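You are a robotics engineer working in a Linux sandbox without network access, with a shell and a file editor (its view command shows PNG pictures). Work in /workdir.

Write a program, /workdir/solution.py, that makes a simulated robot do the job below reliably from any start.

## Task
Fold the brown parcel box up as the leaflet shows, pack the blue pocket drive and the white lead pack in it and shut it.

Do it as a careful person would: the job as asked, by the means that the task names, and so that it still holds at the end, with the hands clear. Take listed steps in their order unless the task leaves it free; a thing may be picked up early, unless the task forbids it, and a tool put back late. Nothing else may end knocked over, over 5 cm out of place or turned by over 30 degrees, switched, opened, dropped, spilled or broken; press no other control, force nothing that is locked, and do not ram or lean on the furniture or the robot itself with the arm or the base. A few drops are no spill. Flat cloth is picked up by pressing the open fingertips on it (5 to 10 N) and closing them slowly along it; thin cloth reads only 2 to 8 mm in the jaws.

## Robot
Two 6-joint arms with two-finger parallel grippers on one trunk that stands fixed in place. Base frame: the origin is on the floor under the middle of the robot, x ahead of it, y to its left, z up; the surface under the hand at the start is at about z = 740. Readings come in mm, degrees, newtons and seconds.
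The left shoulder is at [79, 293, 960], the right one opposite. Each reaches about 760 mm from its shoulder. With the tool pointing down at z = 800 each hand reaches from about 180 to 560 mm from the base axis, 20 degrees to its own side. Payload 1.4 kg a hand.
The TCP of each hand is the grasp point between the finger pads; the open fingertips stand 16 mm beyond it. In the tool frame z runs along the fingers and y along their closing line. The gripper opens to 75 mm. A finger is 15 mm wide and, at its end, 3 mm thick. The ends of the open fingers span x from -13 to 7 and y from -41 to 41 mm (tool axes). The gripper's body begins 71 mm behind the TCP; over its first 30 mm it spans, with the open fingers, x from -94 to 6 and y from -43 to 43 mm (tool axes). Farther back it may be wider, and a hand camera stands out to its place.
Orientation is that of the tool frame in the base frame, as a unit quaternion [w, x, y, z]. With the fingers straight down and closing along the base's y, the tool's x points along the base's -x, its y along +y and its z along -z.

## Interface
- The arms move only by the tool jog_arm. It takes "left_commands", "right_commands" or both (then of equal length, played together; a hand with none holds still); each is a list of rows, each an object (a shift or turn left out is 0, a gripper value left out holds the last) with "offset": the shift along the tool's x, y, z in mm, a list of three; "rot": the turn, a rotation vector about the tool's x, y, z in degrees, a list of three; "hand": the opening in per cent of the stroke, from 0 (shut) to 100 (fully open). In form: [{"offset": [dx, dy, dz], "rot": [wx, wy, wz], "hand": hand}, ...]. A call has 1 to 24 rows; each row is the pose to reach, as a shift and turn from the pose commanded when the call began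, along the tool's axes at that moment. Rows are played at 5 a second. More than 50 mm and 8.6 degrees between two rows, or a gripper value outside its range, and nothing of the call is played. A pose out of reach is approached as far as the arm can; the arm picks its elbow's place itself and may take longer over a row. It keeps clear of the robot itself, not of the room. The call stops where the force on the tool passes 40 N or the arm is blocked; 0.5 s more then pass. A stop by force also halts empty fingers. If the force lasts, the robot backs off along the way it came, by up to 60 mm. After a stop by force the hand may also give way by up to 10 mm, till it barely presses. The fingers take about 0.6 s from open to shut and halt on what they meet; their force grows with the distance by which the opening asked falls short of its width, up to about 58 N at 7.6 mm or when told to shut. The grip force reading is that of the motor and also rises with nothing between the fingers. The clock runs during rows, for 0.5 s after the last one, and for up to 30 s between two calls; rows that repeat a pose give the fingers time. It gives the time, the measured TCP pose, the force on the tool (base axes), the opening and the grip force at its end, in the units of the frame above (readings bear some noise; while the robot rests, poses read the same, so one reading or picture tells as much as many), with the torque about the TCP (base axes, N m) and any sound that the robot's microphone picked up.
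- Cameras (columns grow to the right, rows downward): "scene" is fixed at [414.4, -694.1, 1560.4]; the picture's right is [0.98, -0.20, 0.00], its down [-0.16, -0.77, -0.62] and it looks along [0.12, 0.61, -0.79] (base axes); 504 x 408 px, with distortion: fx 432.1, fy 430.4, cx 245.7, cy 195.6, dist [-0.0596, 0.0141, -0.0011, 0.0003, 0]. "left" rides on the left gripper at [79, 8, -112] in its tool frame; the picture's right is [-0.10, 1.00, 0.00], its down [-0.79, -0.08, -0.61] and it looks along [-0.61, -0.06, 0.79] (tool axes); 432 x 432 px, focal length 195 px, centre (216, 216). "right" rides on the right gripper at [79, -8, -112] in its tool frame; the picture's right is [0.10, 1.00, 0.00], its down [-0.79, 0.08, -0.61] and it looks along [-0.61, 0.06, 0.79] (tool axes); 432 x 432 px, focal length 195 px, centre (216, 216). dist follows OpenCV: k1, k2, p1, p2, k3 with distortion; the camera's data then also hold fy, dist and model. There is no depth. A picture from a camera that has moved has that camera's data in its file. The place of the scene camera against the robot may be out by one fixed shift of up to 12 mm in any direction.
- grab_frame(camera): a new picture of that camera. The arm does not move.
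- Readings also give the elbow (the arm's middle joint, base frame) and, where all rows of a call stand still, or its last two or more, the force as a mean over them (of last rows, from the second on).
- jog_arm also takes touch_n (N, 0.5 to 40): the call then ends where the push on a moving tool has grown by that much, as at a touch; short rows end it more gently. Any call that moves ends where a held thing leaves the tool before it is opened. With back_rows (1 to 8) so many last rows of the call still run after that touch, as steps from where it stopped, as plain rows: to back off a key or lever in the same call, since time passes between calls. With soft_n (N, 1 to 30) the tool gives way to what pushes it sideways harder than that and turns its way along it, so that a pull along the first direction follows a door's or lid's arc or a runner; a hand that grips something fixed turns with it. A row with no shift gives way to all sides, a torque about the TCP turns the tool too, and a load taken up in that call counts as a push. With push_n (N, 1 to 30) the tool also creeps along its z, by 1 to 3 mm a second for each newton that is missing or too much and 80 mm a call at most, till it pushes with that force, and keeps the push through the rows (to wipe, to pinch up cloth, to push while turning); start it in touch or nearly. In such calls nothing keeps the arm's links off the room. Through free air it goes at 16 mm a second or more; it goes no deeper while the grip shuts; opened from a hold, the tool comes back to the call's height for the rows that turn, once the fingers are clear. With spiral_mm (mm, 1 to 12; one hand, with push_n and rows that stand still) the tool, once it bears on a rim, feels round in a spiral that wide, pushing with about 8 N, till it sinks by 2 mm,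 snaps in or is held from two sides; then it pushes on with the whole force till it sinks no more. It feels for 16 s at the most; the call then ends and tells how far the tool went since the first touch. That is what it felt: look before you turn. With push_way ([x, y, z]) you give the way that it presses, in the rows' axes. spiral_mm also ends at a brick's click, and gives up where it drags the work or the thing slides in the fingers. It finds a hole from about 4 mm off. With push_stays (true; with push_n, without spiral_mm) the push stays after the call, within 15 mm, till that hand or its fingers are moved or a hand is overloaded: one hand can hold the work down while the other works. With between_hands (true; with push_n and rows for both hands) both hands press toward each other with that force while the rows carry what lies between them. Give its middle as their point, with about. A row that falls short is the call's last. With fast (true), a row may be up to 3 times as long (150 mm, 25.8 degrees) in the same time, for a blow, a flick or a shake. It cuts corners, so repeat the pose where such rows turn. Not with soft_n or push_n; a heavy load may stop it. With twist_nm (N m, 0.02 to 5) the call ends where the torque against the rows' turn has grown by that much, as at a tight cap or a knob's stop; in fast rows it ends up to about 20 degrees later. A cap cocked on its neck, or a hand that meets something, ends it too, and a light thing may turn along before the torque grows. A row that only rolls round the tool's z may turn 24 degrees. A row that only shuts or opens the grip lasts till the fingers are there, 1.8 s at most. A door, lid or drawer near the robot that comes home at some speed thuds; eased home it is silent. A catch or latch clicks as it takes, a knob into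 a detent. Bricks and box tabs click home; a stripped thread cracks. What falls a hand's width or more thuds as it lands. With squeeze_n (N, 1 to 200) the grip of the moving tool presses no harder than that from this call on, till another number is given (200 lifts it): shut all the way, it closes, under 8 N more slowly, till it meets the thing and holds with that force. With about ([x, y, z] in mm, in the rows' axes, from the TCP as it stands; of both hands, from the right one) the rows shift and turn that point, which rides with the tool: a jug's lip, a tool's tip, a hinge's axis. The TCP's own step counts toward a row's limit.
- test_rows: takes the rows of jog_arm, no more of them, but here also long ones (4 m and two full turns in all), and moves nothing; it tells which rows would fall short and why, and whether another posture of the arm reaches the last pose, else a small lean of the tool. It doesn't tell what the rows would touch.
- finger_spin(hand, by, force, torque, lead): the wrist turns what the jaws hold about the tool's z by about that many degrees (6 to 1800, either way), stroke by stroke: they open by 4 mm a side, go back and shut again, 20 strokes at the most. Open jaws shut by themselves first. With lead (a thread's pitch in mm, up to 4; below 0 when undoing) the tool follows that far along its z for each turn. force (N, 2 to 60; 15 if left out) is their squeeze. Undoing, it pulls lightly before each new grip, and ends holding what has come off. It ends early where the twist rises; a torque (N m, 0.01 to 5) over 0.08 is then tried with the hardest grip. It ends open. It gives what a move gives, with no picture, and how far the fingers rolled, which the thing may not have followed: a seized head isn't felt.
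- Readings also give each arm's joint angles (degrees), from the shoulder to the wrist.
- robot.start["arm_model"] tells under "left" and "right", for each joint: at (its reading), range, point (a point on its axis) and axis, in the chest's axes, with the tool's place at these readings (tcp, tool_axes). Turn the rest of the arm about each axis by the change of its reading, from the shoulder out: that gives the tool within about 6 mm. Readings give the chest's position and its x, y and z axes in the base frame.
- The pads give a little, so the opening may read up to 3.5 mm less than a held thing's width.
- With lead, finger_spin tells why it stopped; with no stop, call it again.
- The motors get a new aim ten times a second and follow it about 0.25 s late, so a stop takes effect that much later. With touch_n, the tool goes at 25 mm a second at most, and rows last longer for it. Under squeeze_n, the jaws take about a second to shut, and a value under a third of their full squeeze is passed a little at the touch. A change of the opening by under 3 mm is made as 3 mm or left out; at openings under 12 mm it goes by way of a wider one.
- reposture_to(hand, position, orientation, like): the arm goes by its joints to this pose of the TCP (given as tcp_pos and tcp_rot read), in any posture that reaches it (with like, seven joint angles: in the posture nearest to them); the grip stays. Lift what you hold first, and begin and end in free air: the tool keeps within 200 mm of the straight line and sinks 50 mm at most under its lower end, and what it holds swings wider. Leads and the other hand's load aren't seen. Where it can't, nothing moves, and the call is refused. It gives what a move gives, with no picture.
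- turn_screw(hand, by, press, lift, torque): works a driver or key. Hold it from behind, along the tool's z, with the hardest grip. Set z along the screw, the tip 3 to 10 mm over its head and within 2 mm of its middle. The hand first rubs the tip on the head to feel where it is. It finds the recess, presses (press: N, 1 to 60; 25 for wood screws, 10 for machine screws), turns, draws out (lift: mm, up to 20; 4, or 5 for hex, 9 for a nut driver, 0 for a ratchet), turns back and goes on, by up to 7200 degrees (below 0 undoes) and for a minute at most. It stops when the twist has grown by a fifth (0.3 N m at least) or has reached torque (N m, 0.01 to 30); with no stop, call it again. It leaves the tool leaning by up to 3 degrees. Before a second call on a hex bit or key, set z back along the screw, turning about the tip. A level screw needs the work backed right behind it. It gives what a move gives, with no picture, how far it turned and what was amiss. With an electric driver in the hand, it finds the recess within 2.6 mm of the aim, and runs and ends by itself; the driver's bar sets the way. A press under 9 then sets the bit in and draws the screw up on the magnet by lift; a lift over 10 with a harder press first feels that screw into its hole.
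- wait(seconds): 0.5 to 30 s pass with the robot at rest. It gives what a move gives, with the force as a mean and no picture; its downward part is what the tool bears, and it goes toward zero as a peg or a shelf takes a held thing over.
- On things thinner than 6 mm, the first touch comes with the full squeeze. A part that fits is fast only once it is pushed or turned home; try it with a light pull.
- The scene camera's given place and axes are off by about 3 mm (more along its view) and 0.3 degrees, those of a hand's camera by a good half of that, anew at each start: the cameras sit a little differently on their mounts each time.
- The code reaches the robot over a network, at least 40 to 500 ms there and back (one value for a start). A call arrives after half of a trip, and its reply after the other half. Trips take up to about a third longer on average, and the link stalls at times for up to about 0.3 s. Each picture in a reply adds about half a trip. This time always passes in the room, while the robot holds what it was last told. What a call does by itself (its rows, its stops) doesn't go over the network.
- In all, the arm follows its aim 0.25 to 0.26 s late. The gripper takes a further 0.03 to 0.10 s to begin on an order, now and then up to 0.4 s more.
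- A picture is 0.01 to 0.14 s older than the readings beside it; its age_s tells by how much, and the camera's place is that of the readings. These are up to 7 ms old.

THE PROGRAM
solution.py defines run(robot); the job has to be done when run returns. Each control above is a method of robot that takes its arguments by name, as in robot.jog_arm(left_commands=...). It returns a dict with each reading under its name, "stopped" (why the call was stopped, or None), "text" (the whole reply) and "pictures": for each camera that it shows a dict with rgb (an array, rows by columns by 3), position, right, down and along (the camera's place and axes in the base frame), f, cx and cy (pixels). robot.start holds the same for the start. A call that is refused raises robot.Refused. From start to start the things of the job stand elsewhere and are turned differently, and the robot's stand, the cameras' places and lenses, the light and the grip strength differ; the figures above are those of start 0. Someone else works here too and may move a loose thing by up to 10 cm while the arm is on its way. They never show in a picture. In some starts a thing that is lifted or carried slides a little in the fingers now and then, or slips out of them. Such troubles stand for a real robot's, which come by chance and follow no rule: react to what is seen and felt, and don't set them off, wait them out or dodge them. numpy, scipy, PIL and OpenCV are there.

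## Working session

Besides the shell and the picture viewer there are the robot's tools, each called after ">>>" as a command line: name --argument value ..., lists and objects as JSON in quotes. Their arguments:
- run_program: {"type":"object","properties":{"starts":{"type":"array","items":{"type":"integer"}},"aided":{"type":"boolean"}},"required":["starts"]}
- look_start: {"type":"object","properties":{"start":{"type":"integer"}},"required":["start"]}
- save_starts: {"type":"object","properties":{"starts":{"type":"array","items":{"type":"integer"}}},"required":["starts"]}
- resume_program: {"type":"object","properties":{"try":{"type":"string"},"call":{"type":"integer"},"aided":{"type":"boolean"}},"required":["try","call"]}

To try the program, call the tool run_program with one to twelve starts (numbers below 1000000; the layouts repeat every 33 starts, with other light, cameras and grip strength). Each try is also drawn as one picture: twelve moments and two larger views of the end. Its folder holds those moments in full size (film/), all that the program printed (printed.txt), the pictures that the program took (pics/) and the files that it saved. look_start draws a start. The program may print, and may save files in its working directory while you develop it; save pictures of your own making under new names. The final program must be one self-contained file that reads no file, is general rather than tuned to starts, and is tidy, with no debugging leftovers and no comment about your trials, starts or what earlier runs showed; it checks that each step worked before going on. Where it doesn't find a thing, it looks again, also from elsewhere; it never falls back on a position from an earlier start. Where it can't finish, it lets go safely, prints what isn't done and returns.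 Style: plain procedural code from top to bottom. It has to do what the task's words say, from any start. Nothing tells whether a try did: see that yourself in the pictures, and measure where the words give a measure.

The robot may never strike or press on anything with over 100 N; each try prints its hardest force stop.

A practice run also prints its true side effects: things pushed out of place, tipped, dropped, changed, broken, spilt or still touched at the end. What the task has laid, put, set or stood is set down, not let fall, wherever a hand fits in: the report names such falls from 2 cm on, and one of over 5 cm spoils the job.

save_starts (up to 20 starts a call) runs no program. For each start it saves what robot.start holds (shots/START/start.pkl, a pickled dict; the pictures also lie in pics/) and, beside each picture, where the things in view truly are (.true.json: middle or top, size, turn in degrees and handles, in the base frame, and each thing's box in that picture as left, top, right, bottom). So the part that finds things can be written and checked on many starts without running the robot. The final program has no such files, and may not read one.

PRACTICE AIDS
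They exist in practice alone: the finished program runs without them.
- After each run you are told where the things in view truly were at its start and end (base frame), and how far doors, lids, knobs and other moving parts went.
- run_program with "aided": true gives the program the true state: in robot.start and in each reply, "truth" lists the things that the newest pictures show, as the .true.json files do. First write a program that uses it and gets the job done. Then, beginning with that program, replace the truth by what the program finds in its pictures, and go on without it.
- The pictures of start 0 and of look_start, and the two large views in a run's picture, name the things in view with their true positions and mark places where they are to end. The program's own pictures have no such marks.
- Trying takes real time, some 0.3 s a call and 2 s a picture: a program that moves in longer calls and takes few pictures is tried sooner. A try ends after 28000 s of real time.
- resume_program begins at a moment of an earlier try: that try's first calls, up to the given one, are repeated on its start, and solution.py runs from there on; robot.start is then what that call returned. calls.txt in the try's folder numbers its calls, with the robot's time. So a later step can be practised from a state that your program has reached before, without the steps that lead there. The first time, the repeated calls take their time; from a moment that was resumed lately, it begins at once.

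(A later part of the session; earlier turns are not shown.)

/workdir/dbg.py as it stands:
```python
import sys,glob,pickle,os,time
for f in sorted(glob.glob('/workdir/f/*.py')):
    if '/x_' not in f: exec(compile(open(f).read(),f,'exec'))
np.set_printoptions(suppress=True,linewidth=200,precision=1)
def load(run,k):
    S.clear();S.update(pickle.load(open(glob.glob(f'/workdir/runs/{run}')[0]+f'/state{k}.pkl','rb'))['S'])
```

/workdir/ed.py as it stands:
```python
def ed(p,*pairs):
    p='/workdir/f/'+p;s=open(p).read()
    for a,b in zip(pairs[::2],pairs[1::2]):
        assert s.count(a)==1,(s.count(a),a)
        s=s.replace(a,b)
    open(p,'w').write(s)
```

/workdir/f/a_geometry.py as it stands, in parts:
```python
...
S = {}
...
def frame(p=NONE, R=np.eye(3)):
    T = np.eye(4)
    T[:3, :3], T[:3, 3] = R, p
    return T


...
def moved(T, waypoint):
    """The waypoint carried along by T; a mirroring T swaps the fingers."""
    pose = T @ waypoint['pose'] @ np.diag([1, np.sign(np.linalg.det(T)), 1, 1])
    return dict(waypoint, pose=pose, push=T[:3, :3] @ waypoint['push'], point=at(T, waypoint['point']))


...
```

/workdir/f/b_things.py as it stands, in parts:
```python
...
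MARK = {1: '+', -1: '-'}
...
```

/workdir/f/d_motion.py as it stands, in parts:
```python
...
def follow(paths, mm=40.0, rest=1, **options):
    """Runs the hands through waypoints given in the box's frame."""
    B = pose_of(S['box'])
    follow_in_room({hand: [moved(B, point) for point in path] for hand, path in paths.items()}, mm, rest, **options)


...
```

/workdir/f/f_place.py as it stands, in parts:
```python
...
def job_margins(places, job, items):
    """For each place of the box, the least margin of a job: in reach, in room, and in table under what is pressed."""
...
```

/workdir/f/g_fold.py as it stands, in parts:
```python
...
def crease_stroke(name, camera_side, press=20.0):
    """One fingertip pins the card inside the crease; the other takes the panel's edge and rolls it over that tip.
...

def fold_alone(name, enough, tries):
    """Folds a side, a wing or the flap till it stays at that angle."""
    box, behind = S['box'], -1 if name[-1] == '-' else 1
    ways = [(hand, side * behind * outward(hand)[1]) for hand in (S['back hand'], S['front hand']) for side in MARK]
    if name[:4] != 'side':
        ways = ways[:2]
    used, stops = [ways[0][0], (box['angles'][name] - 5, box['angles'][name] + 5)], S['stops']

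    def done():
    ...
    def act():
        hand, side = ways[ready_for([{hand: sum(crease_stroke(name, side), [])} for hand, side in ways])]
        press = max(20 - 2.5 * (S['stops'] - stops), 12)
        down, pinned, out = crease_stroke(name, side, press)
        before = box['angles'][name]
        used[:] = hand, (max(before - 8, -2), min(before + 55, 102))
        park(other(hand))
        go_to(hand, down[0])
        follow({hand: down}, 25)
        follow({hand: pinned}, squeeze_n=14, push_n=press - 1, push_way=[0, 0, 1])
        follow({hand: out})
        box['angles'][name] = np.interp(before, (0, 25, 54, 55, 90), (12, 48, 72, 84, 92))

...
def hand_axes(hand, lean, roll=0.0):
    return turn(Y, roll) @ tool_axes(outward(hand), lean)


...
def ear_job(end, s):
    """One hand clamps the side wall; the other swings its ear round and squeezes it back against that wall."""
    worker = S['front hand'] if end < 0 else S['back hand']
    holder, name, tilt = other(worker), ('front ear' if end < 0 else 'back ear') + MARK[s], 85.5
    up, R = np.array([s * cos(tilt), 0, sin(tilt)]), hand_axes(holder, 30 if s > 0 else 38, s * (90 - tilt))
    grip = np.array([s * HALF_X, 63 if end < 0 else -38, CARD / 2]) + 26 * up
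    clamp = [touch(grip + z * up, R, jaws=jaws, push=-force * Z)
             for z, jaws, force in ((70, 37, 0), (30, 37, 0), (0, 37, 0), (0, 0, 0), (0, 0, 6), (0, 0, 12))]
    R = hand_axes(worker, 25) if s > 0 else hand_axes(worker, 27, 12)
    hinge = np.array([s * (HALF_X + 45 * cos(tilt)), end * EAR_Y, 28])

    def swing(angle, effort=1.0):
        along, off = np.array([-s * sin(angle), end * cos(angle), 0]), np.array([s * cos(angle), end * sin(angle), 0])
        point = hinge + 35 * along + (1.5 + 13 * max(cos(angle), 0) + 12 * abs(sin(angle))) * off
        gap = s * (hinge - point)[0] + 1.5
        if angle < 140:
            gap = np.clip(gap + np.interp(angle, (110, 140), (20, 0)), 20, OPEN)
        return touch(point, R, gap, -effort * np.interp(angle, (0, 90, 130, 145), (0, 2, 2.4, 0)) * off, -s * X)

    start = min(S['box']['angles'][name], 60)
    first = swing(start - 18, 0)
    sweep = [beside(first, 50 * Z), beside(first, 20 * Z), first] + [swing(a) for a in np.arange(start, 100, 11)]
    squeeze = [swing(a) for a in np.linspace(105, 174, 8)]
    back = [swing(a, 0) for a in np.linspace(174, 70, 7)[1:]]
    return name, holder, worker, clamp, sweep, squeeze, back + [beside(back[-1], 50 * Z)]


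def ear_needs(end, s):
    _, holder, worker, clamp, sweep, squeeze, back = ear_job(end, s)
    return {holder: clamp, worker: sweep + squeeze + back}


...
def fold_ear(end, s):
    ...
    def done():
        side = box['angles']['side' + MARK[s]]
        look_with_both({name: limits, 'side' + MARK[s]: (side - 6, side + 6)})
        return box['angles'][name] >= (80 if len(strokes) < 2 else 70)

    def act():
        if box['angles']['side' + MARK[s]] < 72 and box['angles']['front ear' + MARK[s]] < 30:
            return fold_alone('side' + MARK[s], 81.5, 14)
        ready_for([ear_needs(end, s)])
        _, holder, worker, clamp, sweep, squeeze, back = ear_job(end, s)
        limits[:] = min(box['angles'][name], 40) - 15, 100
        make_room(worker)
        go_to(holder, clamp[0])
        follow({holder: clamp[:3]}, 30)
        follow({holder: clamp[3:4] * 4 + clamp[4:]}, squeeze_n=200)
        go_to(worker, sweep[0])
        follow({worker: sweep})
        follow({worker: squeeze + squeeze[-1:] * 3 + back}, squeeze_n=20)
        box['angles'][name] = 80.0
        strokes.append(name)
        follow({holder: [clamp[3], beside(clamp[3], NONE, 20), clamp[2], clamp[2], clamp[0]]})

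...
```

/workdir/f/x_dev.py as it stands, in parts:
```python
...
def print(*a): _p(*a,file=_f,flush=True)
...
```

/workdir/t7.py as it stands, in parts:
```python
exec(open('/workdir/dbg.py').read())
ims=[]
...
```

```bash
cd /workdir
python3 - <<'E'
from ed import ed
ed('g_fold.py','''        press = max(20 - 2.5 * (S['stops'] - stops), 12)
        down, pinned, out = crease_stroke(name, side, press)
        before = box['angles'][name]
''','''        before = box['angles'][name]
        press = max((20 if before < 55 else 15) - 2 * (S['stops'] - stops), 11)
        down, pinned, out = crease_stroke(name, side, press)
''','''        follow({hand: pinned}, squeeze_n=14, push_n=press - 1, push_way=[0, 0, 1])
        follow({hand: out})
''','''        lower = frame(-Z * bear_down(hand, down[-1]))
        steady = {'push_n': press - 1} if before < 55 and S['stops'] == stops else {}
        follow({hand: [moved(lower, point) for point in pinned]}, squeeze_n=14, **steady)
        follow({hand: [moved(lower, point) for point in out]})
''','''def fold_alone(name, enough, tries):''','''def bear_down(hand, waypoint):
    """Goes lower or higher till the hand presses down as hard as the waypoint says; gives how much lower."""
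    sink = 0.0
    for _ in range(3):
        missing = -waypoint['push'][2] - S['reply'][hand + '_contact_force'][2]
        if abs(missing) < 3.5:
            break
        sink += np.clip(missing / 4, -3, 3)
        follow({hand: [moved(frame(-sink * Z), waypoint)]})
    return sink


def fold_alone(name, enough, tries):''')
ed('g_fold.py','''        point = hinge + 35 * along + (1.5''','''        point = hinge + np.interp(angle, (100, 140), (35, 25)) * along + (1.5''',
'''hand_axes(holder, 30 if s > 0 else 38, s * (90 - tilt))''','''hand_axes(holder, 38, s * (90 - tilt))''',
'''    squeeze = [swing(a) for a in np.linspace(105, 174, 8)]
    back = [swing(a, 0) for a in np.linspace(174, 70, 7)[1:]]
''','''    squeeze = [swing(a) for a in np.linspace(105, 168, 9)] + [dict(swing(168), jaws=jaws) for jaws in (11, 11, 8, 8)]
    back = [swing(a, 0) for a in np.linspace(168, 70, 7)[1:]]
''','''        follow({worker: squeeze + squeeze[-1:] * 3 + back}, squeeze_n=20)
        box['angles'][name] = 80.0
''','''        follow({worker: squeeze}, squeeze_n=25)
        follow({worker: back})
        box['angles'][name] = 88.0
''',">= (80 if len(strokes) < 2 else 70)",">= (83 if len(strokes) < 3 else 78)","min(box['angles'][name], 40) - 15, 100","min(box['angles'][name], 40) - 15, 110")
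E
python3 - <<'E'
exec(open('/workdir/dbg.py').read())
import re
src=open('/workdir/f/g_fold.py').read()
for hl,wl in ((30,25),(34,25),(38,25),(38,28),(34,29)):
    exec(src.replace('hand_axes(holder, 38,',f'hand_axes(holder, {hl} if s>0 else 38,').replace('hand_axes(worker, 25)',f'hand_axes(worker, {wl})'))
    out=[]
    for run in ('070_start0','070_start2','070_start3','070_start22'):
        load(run,2);P=np.array([[x,S['home'][1],S['home'][2]] for x in (370,390,410,430)])
        out.append([np.min([job_margins(P,ear_needs(e,s),[]) for e in MARK],0).round().astype(int) for s in ((1,-1) if hl==30 else (1,))])
    print(hl,wl,*out)
print(ear_job(1,1)[5][-5]['jaws'],ear_job(1,1)[5][-5]['point'])
E
```

```text
30 25 [array([-1,  6, 13, 15]), array([15, 12,  7,  1])] [array([ 4, 11,  6, -1]), array([15, 13,  6, -1])] [array([-1,  6, 13, 15]), array([15, 15,  9,  3])] [array([-14,  -8,  -1,   5]), array([ 0,  7, 12,  6])]
34 25 [array([-1,  6, 13, 15])] [array([ 4, 11,  6, -1])] [array([-1,  6, 13, 15])] [array([-14,  -8,  -1,   5])]
38 25 [array([-1,  6, 13, 15])] [array([ 4, 11,  6, -1])] [array([-1,  6, 13, 15])] [array([-14,  -8,  -1,   5])]
38 28 [array([-1,  6, 13, 15])] [array([ 4, 11,  6, -1])] [array([-1,  6, 13, 15])] [array([-14,  -8,  -1,   5])]
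34 29 [array([-1,  6, 13, 15])] [array([ 4, 11,  6, -1])] [array([-1,  6, 13, 15])] [array([-14,  -8,  -1,   5])]
10.605433529999488 [78.4 54.7 28. ]
```

```bash
cd /workdir && ls && wc -l f/*.py
```

```text
__pycache__
b.sh
bd.sh
cal.pkl
cal1.py
cal2.py
cal3.py
cal4.py
chk.py
cl.py
col.py
dbg.py
dry.py
ed.py
f
geo.py
kin.py
last.sh
leaf.py
lib.py
lst.py
mk.py
mock.py
mont.py
o.sh
o2.sh
ov.py
p
pics
res.py
rs.sh
runs
shape.py
shots
so.py
solution.py
st.py
start0
t1.py
t2.py
t3.py
t4.py
t5.py
t6.py
t7.py
tmpl.py
top.py
top2.py
tr.py
txt.py
v
vw.py
z1.py
z2.py
  224 f/a_geometry.py
  104 f/b_things.py
  198 f/c_vision.py
  159 f/d_motion.py
  213 f/e_look.py
  149 f/f_place.py
  465 f/g_fold.py
  183 f/h_items.py
   84 f/x_dev.py
   12 f/x_e1.py
   25 f/x_e2.py
    3 f/x_e3.py
    8 f/x_e4.py
   27 f/x_e5.py
   68 f/z_run.py
 1922 total
```

```bash
cd /workdir && cat f/g_fold.py
```

```text
# ---------------------------------------------------------------- folding

# Creases that one hand folds alone: a point on it, the bearing of its panel, the panel's length, where to look from.
CREASES = {'side+': ((HALF_X, 0), 0, WALL, 70), 'side-': ((-HALF_X, 0), 180, WALL, 70),
           'wing+': ((WING_X, 220), 0, WING, 260), 'wing-': ((-WING_X, 220), 180, WING, 260),
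           'flap': ((0, 283.5), 90, FLAP, 280)}


def crease_stroke(name, camera_side, press=20.0):
    """One fingertip pins the card inside the crease; the other takes the panel's edge and rolls it over that tip.

    Folded card springs back by half, so a stroke begins where the last one left the panel, and the last one
    presses the panel nearly flat. Gives the way down, the pinned part and the rest."""
    point, heading, length, _ = CREASES[name]
    K, angle, most = frame((*point, 0), turn(Z, heading)), max(S['box']['angles'][name], 0), 38.0
    inset = 10 if angle < 4 else min(66 - length * cos(angle), length + 7)
    tilt, span, rim = -3, inset + length * cos(angle), length * sin(angle)

    def axes(roll):
        return turn(Y, -roll) @ tool_axes(camera_side * Y)

    def pin(roll, gap, force, lift=0.0, jaws=None, inward=0.0, lead=0.0):
        return moved(K, touch((-inset - inward, 0, CARD + lift), axes(roll), gap, (lead, 0, -force), -X, jaws=jaws))

    def gap_at(roll, overlap=rim - span * sin(tilt)):
        """The opening at which the panel's edge lies that far up the outer finger."""
        return min(inset * cos(roll) + np.sqrt(max(length**2 - (overlap + inset * sin(roll))**2, 0)), OPEN)

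    def flatten(fold, force):
        s = inset * sin(most)
        along, up = s * cos(fold) + 1.5 * sin(fold), s * sin(fold) - 1.5 * cos(fold) + 1.5
        gap, slant = np.hypot(inset + along, up - CARD), 0.6 * (180 - fold)
        roll = min(most, bearing(up - CARD - 2, inset + along))
        return moved(K, touch((along, 0, up), axes(roll), gap, (-force * sin(slant), 0, -force * cos(slant))))

    down = [pin(tilt, min(span + 11, OPEN), force, lift, inward=3) for lift, force in
            ((55 + rim, 0), (15 + rim, 0), (17, 0), (4, 0), (-1, 0), (0, 0.4 * press), (0, 0.8 * press))]
    rolls, pinned, flat = np.linspace(tilt, most, 9), down[-1:] * 2, []
    if angle < 55:
        gap = gap_at(most)
        pinned += [pin(tilt, span, press, jaws=span - 13)] * 4
        pinned += [pin(a, gap_at(a), press, jaws=gap_at(a) - 13) for a in rolls[1:]]
        if angle > 27:
            gaps = np.linspace(gap, inset * cos(most), 5)[1:]
            pinned += [pin(most, gap, press, jaws=max(gap - 13, gaps[-1] - 4), lead=-3) for gap in gaps]
            gap = gaps[-1]
    else:
        gap, folds = inset * cos(most) + 1.5, np.linspace(134, 166, 7)
        gaps = np.linspace(OPEN, gap, 11)
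        rolls = np.interp(-gaps, [-gap_at(a, 12) for a in rolls], rolls)
        pinned += [pin(a, OPEN, press, lead=-a / 16) for a in np.linspace(tilt, rolls[0], 6)[1:-1]]
        pinned += [pin(a, g, press - 3, lead=-a / 10) for a, g in zip(rolls, gaps)]
        flat = [flatten(fold, length / 3) for fold in folds] + [flatten(folds[-1], length / 3)] * 2
        flat += [flatten(fold, length / 3 * (fold - 110) / 66) for fold in folds[-2::-1]] + [pin(most, gap, press / 2)]
    out = [pin(most - 20 * t, gap + t * (OPEN - gap), press * (0.9 - 0.8 * t), lead=2) for t in np.arange(1, 7) / 6]
    out += [pin(most - back, OPEN, 0, lift) for lift, back in ((4, 20), (25, 26), (55, 32), (90, 36))]
    return down, pinned + pinned[-1:], flat + out


def bear_down(hand, waypoint):
    """Goes lower or higher till the hand presses down as hard as the waypoint says; gives how much lower."""
    sink = 0.0
    for _ in range(3):
        missing = -waypoint['push'][2] - S['reply'][hand + '_contact_force'][2]
        if abs(missing) < 3.5:
            break
        sink += np.clip(missing / 4, -3, 3)
        follow({hand: [moved(frame(-sink * Z), waypoint)]})
    return sink


def fold_alone(name, enough, tries):
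    """Folds a side, a wing or the flap till it stays at that angle."""
    box, behind = S['box'], -1 if name[-1] == '-' else 1
    ways = [(hand, side * behind * outward(hand)[1]) for hand in (S['back hand'], S['front hand']) for side in MARK]
    if name[:4] != 'side':
        ways = ways[:2]
    used, stops = [ways[0][0], (box['angles'][name] - 5, box['angles'][name] + 5)], S['stops']

    def done():
        hand, limits = used
        park(other(hand))
        creases = {name: limits}
        if name[:4] == 'side' and limits[1] > 90:
            creases.update({ear + name[4]: (-35, 8) for ear in ('front ear', 'back ear')})
        look_at_box({hand: CREASES[name][3] * outward(hand)[1]}, creases)
        return box['angles'][name] >= enough

    def act():
        hand, side = ways[ready_for([{hand: sum(crease_stroke(name, side), [])} for hand, side in ways])]
        before = box['angles'][name]
        press = max((20 if before < 55 else 15) - 2 * (S['stops'] - stops), 11)
        down, pinned, out = crease_stroke(name, side, press)
        used[:] = hand, (max(before - 8, -2), min(before + 55, 102))
        park(other(hand))
        go_to(hand, down[0])
        follow({hand: down}, 25)
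        lower = frame(-Z * bear_down(hand, down[-1]))
        steady = {'push_n': press - 1} if before < 55 and S['stops'] == stops else {}
        follow({hand: [moved(lower, point) for point in pinned]}, squeeze_n=14, **steady)
        follow({hand: [moved(lower, point) for point in out]})
        box['angles'][name] = np.interp(before, (0, 25, 54, 55, 90), (12, 48, 72, 84, 92))

    until(f'Folding the {name}', done, act, tries)


def hand_axes(hand, lean, roll=0.0):
    return turn(Y, roll) @ tool_axes(outward(hand), lean)


def hold_path(hand, y, force):
    """Closed fingers come down on the base and pin it."""
    return [touch((0, y, CARD + z), hand_axes(hand, 33), push=-f * Z, across=4)
            for z, f in ((90, 0), (50, 0), (15, 0), (4, 0), (0, 0), (0, force / 2), (0, force))]


def hold(hand, path):
    go_to(hand, path[0])
    follow({hand: path})


def let_go(hand, path):
    follow({hand: path[-3::-1]})


def ear_job(end, s):
    """One hand clamps the side wall; the other swings its ear round and squeezes it back against that wall."""
    worker = S['front hand'] if end < 0 else S['back hand']
    holder, name, tilt = other(worker), ('front ear' if end < 0 else 'back ear') + MARK[s], 85.5
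    up, R = np.array([s * cos(tilt), 0, sin(tilt)]), hand_axes(holder, 38, s * (90 - tilt))
    grip = np.array([s * HALF_X, 63 if end < 0 else -38, CARD / 2]) + 26 * up
    clamp = [touch(grip + z * up, R, jaws=jaws, push=-force * Z)
             for z, jaws, force in ((70, 37, 0), (30, 37, 0), (0, 37, 0), (0, 0, 0), (0, 0, 6), (0, 0, 12))]
    R = hand_axes(worker, 25) if s > 0 else hand_axes(worker, 27, 12)
    hinge = np.array([s * (HALF_X + 45 * cos(tilt)), end * EAR_Y, 28])

    def swing(angle, effort=1.0):
        along, off = np.array([-s * sin(angle), end * cos(angle), 0]), np.array([s * cos(angle), end * sin(angle), 0])
        point = hinge + np.interp(angle, (100, 140), (35, 25)) * along + (1.5 + 13 * max(cos(angle), 0) + 12 * abs(sin(angle))) * off
        gap = s * (hinge - point)[0] + 1.5
        if angle < 140:
            gap = np.clip(gap + np.interp(angle, (110, 140), (20, 0)), 20, OPEN)
        return touch(point, R, gap, -effort * np.interp(angle, (0, 90, 130, 145), (0, 2, 2.4, 0)) * off, -s * X)

    start = min(S['box']['angles'][name], 60)
    first = swing(start - 18, 0)
    sweep = [beside(first, 50 * Z), beside(first, 20 * Z), first] + [swing(a) for a in np.arange(start, 100, 11)]
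    squeeze = [swing(a) for a in np.linspace(105, 168, 9)] + [dict(swing(168), jaws=jaws) for jaws in (11, 11, 8, 8)]
    back = [swing(a, 0) for a in np.linspace(168, 70, 7)[1:]]
    return name, holder, worker, clamp, sweep, squeeze, back + [beside(back[-1], 50 * Z)]


def ear_needs(end, s):
    _, holder, worker, clamp, sweep, squeeze, back = ear_job(end, s)
    return {holder: clamp, worker: sweep + squeeze + back}


def look_with_both(creases=None, front=-130, back=130):
    look_at_box({S['front hand']: front, S['back hand']: back}, creases)


def fold_ear(end, s):
    box, name = S['box'], ear_job(end, s)[0]
    limits, strokes = [box['angles'][name] - 12, box['angles'][name] + 12], []

    def done():
        side = box['angles']['side' + MARK[s]]
        look_with_both({name: limits, 'side' + MARK[s]: (side - 6, side + 6)})
        return box['angles'][name] >= (83 if len(strokes) < 3 else 78)

    def act():
        if box['angles']['side' + MARK[s]] < 72 and box['angles']['front ear' + MARK[s]] < 30:
            return fold_alone('side' + MARK[s], 81.5, 14)
        ready_for([ear_needs(end, s)])
        _, holder, worker, clamp, sweep, squeeze, back = ear_job(end, s)
        limits[:] = min(box['angles'][name], 40) - 15, 110
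        make_room(worker)
        go_to(holder, clamp[0])
        follow({holder: clamp[:3]}, 30)
        follow({holder: clamp[3:4] * 4 + clamp[4:]}, squeeze_n=200)
        go_to(worker, sweep[0])
        follow({worker: sweep})
        follow({worker: squeeze}, squeeze_n=25)
        follow({worker: back})
        box['angles'][name] = 88.0
        strokes.append(name)
        follow({holder: [clamp[3], beside(clamp[3], NONE, 20), clamp[2], clamp[2], clamp[0]]})

    until(f'Folding the {name}', done, act, 5)


def make_room(hand):
    """Keeps the hand on its own side of the box, so that the other one can come in."""
    if at(inv(pose_of(S['box'])), hand_now(hand)['point']) @ outward(hand) < 115:
        park(hand)


def across_axes(lean):
    """The jaws close along the box's y, the camera faces the robot, and the top leans to the box's front."""
    return turn(X, lean) @ tool_axes(X)


def across_touch(point, lean, gap=0.0, push=NONE, way=Y, jaws=None):
    return touch(point, across_axes(lean), gap, push, way, -2, jaws)


def frontward(angle):
    return np.array([0, -cos(angle), sin(angle)])


def on_front(wall, top, inner, s):
    """The point s mm down the outside of the inner wall, for these angles of the front's three creases."""
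    angle = wall + top + inner
    return (np.array([8, -HALF_Y, CARD / 2]) + WALL * frontward(wall) + STRIP * frontward(wall + top)
            + s * frontward(angle) + CARD / 2 * frontward(angle - 90))


def front_angles():
    return np.array([max(S['box']['angles'][name], 0) for name in ('front', 'top', 'inner')])


def front_lift():
    """A finger feels along the table for the front's far edge and lifts it by friction. Gives these three parts."""
    rest = front_angles()
    edge = on_front(*rest, INNER)
    overlap = min(edge[2], 12)

    def at_edge(point, inward=0.0, down=0.0):
        return across_touch(point - overlap * Z, 8, 50, (0, inward, -down), -Y)

    way = [at_edge(edge - 8 * Y + z * Z) for z in (60, 20, 5)]
    feel = [at_edge(edge - 8 * Y, 0, 4)] * 5 + [at_edge(edge, force, 4) for force in (0, 3, 6, 8, 8, 8, 6)]
    lift = [at_edge(on_front(*rest + (a, *[np.interp(a, (0, 15, 60), (0, 7, 13))] * 2), INNER), 5 - a / 40)
            for a in (0, 2, 6, 12, *np.linspace(20, 68 - rest[0], 6))]
    return way, feel, lift + [beside(lift[-1], (0, -y, z)) for y, z in ((5, -2), (30, -8), (50, 10))]


def front_roll():
    """Brings the front wall up and the inner wall over the ears, and squeezes the two nearly together."""
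    rest = front_angles()

    def rolling(*angles, inward=0.0, down=0.0):
        point, edge = on_front(*angles, 21), on_front(*angles, INNER)
        point = edge - 26 * Z if edge[1] < point[1] else point
        return across_touch(np.maximum(point - 2 * sin(sum(angles)) * Y, (0, -200, 21)), 25, 38, (0, inward, -down))

    def raising(wall, gap):
        point = np.array([8, -HALF_Y, CARD / 2]) + 35 * frontward(wall) + CARD / 2 * frontward(wall - 90)
        return across_touch(point, 52, gap, np.interp(wall, (50, 88), (0, 4)) * frontward(wall + 90), -Y)

    def squeezing(inner, s, lean):
        point = on_front(86, 92, inner, s)
        return across_touch(point, lean, (point[1] + 85.3) / cos(lean), 250 / s * cos(178 + inner) * Z)

    if rest[1] + rest[2] < 60:
        first = rolling(*rest)
        stages = [(*rest, 0, 0), (*np.maximum(rest, (88, 6, 5)), 4, 0), (*np.maximum(rest, (91, 14, 9)), 7, 1),
                  (*np.maximum(rest, (91, 38, 12)), 5, 7), (90, 62, 14, 3, 10), (81, 78, 15, -2, 9), (87, 90, 18, 1, 10)]
        over = [beside(first, (0, -15, z)) for z in (70, 30, 0)] + [first]
        for a, b, n in zip(stages, stages[1:], (10, 5, 5, 5, 5, 5)):
            over += [rolling(*row[:3], inward=row[3], down=row[4]) for row in np.linspace(a, b, n + 1)[1:]]
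    else:
        first = raising(rest[0] - 14, OPEN)
        over = [beside(first, d * frontward(38)) for d in (90, 40, 0)]
        over += [raising(wall, OPEN) for wall in np.linspace(rest[0] - 8, 88, 8)] + [raising(88, gap) for gap in (60, 48, 40)]
    return over, [squeezing(*row) for row in np.linspace((28, 21, 22), (74, 26, 0), 10)]


def on_walls(gap, z, down=0.0, lean=0.0, jaws=None):
    """The jaws stand astride the double front wall, one finger on its outside."""
    return across_touch((8, -83.1, z), lean, gap, -down * Z, -Y, jaws)


def front_tabs():
    """The jaws slide down and shut the double wall, so that its tabs drop into their slots; then the way out."""
    lower = [on_walls(*row) for row in ((19, 24, 4), (22, 17, 6), (26, 10, 6), (28, 7, 4), (28, 10, -1))]
    close = [on_walls(gap, 11) for gap in (24, 20, 16)] + [on_walls(9.7, 11, jaws=7.5)] * 6
    close += [on_walls(9.7, 11, down, jaws=7.5) for down in (8, 16, 22, 26, 26, 26, 26, 10, 0)]
    out = [on_walls(gap, 10, 0, lean) for gap, lean in np.linspace((13, 0), (OPEN, 42), 9)]
    return lower, close, out + [beside(out[-1], (0, -y, z)) for y, z in ((15, 8), (45, 35), (70, 80))]


def front_press():
    """Closed fingertips push the double wall's top down till its tabs are home."""
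    hand = S['front hand']
    path = [across_touch((8, -76, z), 0, push=-down * Z) for z, down in ((90, 0), (58, 0), (54, 0), (52, 8), (52, 16), (52, 24))]
    park(other(hand))
    rise(hand, free_height())
    go_to(hand, path[0])
    follow({hand: path}, 20)
    follow({hand: path[-1:] * 10}, push_n=24)
    follow({hand: path[-2::-1]}, 20)


def front_needs():
    path = sum(front_lift() + front_roll() + front_tabs(), [])
    return {S['back hand']: hold_path(S['back hand'], 45, 18), S['front hand']: path}


def fold_front():
    box, front, back = S['box'], S['front hand'], S['back hand']
    pin, limits, presses = hold_path(back, 45, 18), {'front': (-2, 55)}, []

    def pin_base():
        ready_for([front_needs()])
        make_room(front)
        hold(back, pin)

    def raised():
        look_with_both(limits, -160)
        return box['angles']['front'] > 25

    def lift():
        pin_base()
        way, feel, up = front_lift()
        go_to(front, way[0])
        follow({front: way}, 25, 0)
        follow({front: feel}, **({'push_n': 4} if box['angles']['front'] < 5 else {}))
        follow({front: up})
        limits.update(top=(-3, 30))
        let_go(back, pin)

    def locked():
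        look_with_both(limits)
        return box['angles']['front'] > 82 and len(presses) >= (1 if S['clicks'] >= 2 else 3)

    def lock():
        if box['angles']['front'] > 82:
            presses.append(front)
            return front_press()
        pin_base()
        (over, squeeze), (lower, close, out) = front_roll(), front_tabs()
        go_to(front, over[0])
        box['angles'].update(front=48.0, top=45.0, inner=50.0)
        limits.update(front=(-2, 96), top=(0, 100), inner=(0, 110))
        follow({front: over})
        follow({front: squeeze + lower}, squeeze_n=200)
        follow({front: close})
        follow({front: out})
        if S['clicks']:
            box['angles'].update(front=90.0, top=88.0, inner=92.0)
            limits.clear()
        let_go(back, pin)

    until('Lifting the front', raised, lift, 6)
    until('Locking the front wall', locked, lock, 7)


def backward(angle):
    return np.array([0, cos(angle), sin(angle)])


def on_lid(wall, lid, s, off=0.0):
    """The point s mm along the lid and off mm outside it."""
    return np.array([0, HALF_Y, CARD / 2]) + WALL * backward(wall) + s * backward(wall + lid) + off * backward(wall + lid - 90)


def back_swing():
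    """The flap is pinched, and back wall and lid swing up by it as one. Gives the way in, the swing and the way out."""
    angles = S['box']['angles']
    start = max(angles['back'], 0)

    def on_flap(wall, jaws=0.0, s=19):
        lid = min(0.25 * (wall - start) + angles['lid'], 10)
        angle = wall + lid + np.interp(wall, (start, start + 30, 84), (angles['flap'], 45, 25))
        push = (0.8 * backward(wall + lid + 90) + 2 * backward(wall + lid)) * min((wall - start) / 15, 1) * (jaws == 0)
        R = across_axes(angle - 90) @ turn(Y, -25)
        return touch(on_lid(wall, lid, LID) + s * backward(angle), R, push=push, across=-2, jaws=jaws)

    swing = [on_flap(start)] * 4 + [on_flap(a) for a in np.linspace(start + 3, 84, 16)] + [on_flap(84)] * 2
    swing += [on_flap(a) for a in np.linspace(84, 36, 8)[1:]]
    return ([on_flap(start, 30, s) for s in (90, 45, 19)], swing,
            [on_flap(36, jaws, s) for jaws, s in ((15, 19), (40, 19), (40, 19), (40, 70))])


def back_needs():
    return {S['front hand']: hold_path(S['front hand'], -30, 15), S['back hand']: sum(back_swing(), [])}


def raise_back():
    box, front, back = S['box'], S['front hand'], S['back hand']
    pin, limits = hold_path(front, -30, 15), {'flap': (30, 90)}

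    def done():
        look_with_both(limits, back=260)
        return box['angles']['back'] > 22

    def act():
        ready_for([back_needs()])
        way_in, swing, way_out = back_swing()
        limits.update(back=(-2, 50), lid=(-12, 25))
        limits['flap'] = limits.pop('flap')
        make_room(back)
        hold(front, pin)
        go_to(back, way_in[0])
        follow({back: way_in}, 25)
        follow({back: swing + way_out}, squeeze_n=200)
        box['angles'].update(back=31.0, lid=0.0, flap=50.0)
        let_go(front, pin)

    until('Raising the back wall', done, act, 3)


def lid_push(angle, effort=1.0, off=0.0):
    """The back hand's waypoint for the lid at that angle to the table; late on, its other finger backs the wall."""
    angles = S['box']['angles']
    start = min(angles['back'] + angles['lid'], 60)
    wall = np.interp(angle, (start, 102), (min(angles['back'], start), 90.5))
    point = on_lid(wall, angle - wall, np.interp(angle, (70, 105), (125, 66)), 1.5 + off + np.interp(angle, (30, 70), (18, 0)))
    push = effort * np.interp(angle, (start, start + 20, 100, 110), (0, 0.7, 1, 2.5)) * backward(angle + 90)
    lean = np.interp(angle, (120, 152, 168, 180), (-50, -35, -25, -22.5))
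    R = across_axes(lean) @ turn(Y, np.interp(angle, (70, 120), (-15, 0)))
    return touch(point, R, np.interp(angle, (100, 125), (0, OPEN)), push, -Y, -2)


def lid_moves():
    """The stages of shutting the lid, each as hand: waypoints."""
    front, back, angles = S['front hand'], S['back hand'], S['box']['angles']
    start, rest = min(angles['back'] + angles['lid'], 60), min(angles['flap'], 75)

    def on_strip(z, force=0.0, y=-77):
        return across_touch((0, y, z), 52, push=(0, 0.3 * force, -force))

    def on_flap(lid, flap, off=0.0):
        point = on_lid(90.5, lid - 90.5, LID) + 28 * backward(lid + flap) + (3.5 + off) * backward(lid + flap - 90)
        return across_touch(point, 52, push=0.13 * max(flap - rest, 0) * backward(lid + flap + 90))

    first, last = lid_push(start, 0, 8), lid_push(180, 0)
    together = np.linspace(152, 169, 9)
    return [{front: [on_strip(100), on_strip(65), on_strip(56), on_strip(52, 5), on_strip(52, 10), on_strip(52, 10)]},
            {back: [beside(first, (0, 100, 90)), beside(first, (0, 70, 10)), beside(first, (0, 35, 5)), first]
             + [lid_push(a) for a in np.linspace(start, 150, 36)[1:]]},
            {front: [on_strip(52), on_strip(60, 0, -85), on_strip(75, 0, -115), on_strip(125, 0, -125), on_flap(150, rest, 12)]
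             + [on_flap(150, a) for a in np.linspace(rest, 108, 10)] + [on_flap(150, 108)]},
            {front: [on_flap(a, 108) for a in together] + [on_flap(169, 108)], back: [lid_push(a) for a in together]},
            {front: [on_strip(60, 0, -80), on_strip(80, 0, -120), on_strip(100, 0, -150)]},
            {back: [lid_push(a) for a in (171, 173, 175, 177, 178, 179, 179, 179)] + [last]
             + [beside(last, (0, y, z)) for y, z in ((4, 3), (9, 15), (15, 30), (40, 90))]}]


def lid_needs():
    return {hand: sum((stage.get(hand, []) for stage in lid_moves()), []) for hand in HANDS}


def shut_lid():
    box = S['box']
    limits = {name: (box['angles'][name] - 18, box['angles'][name] + 8) for name in ('back', 'lid')}

    def done():
        look_with_both(limits, back=130 if box['angles']['back'] > 60 else 260)
        return box['angles']['back'] + box['angles']['lid'] > 174

    def act():
        ready_for([lid_needs()])
        stages = lid_moves()
        make_room(S['back hand'])
        limits.update(back=(20, 96), lid=(0, 100))
        for k, stage in enumerate(stages):
            for hand, path in stage.items() if k < 2 else ():
                rise(hand, free_height())
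                go_to(hand, path[0])
            follow(stage)
        box['angles'].update(back=89.0, lid=91.0, flap=90.0)

    until('Shutting the lid', done, act, 3)
```

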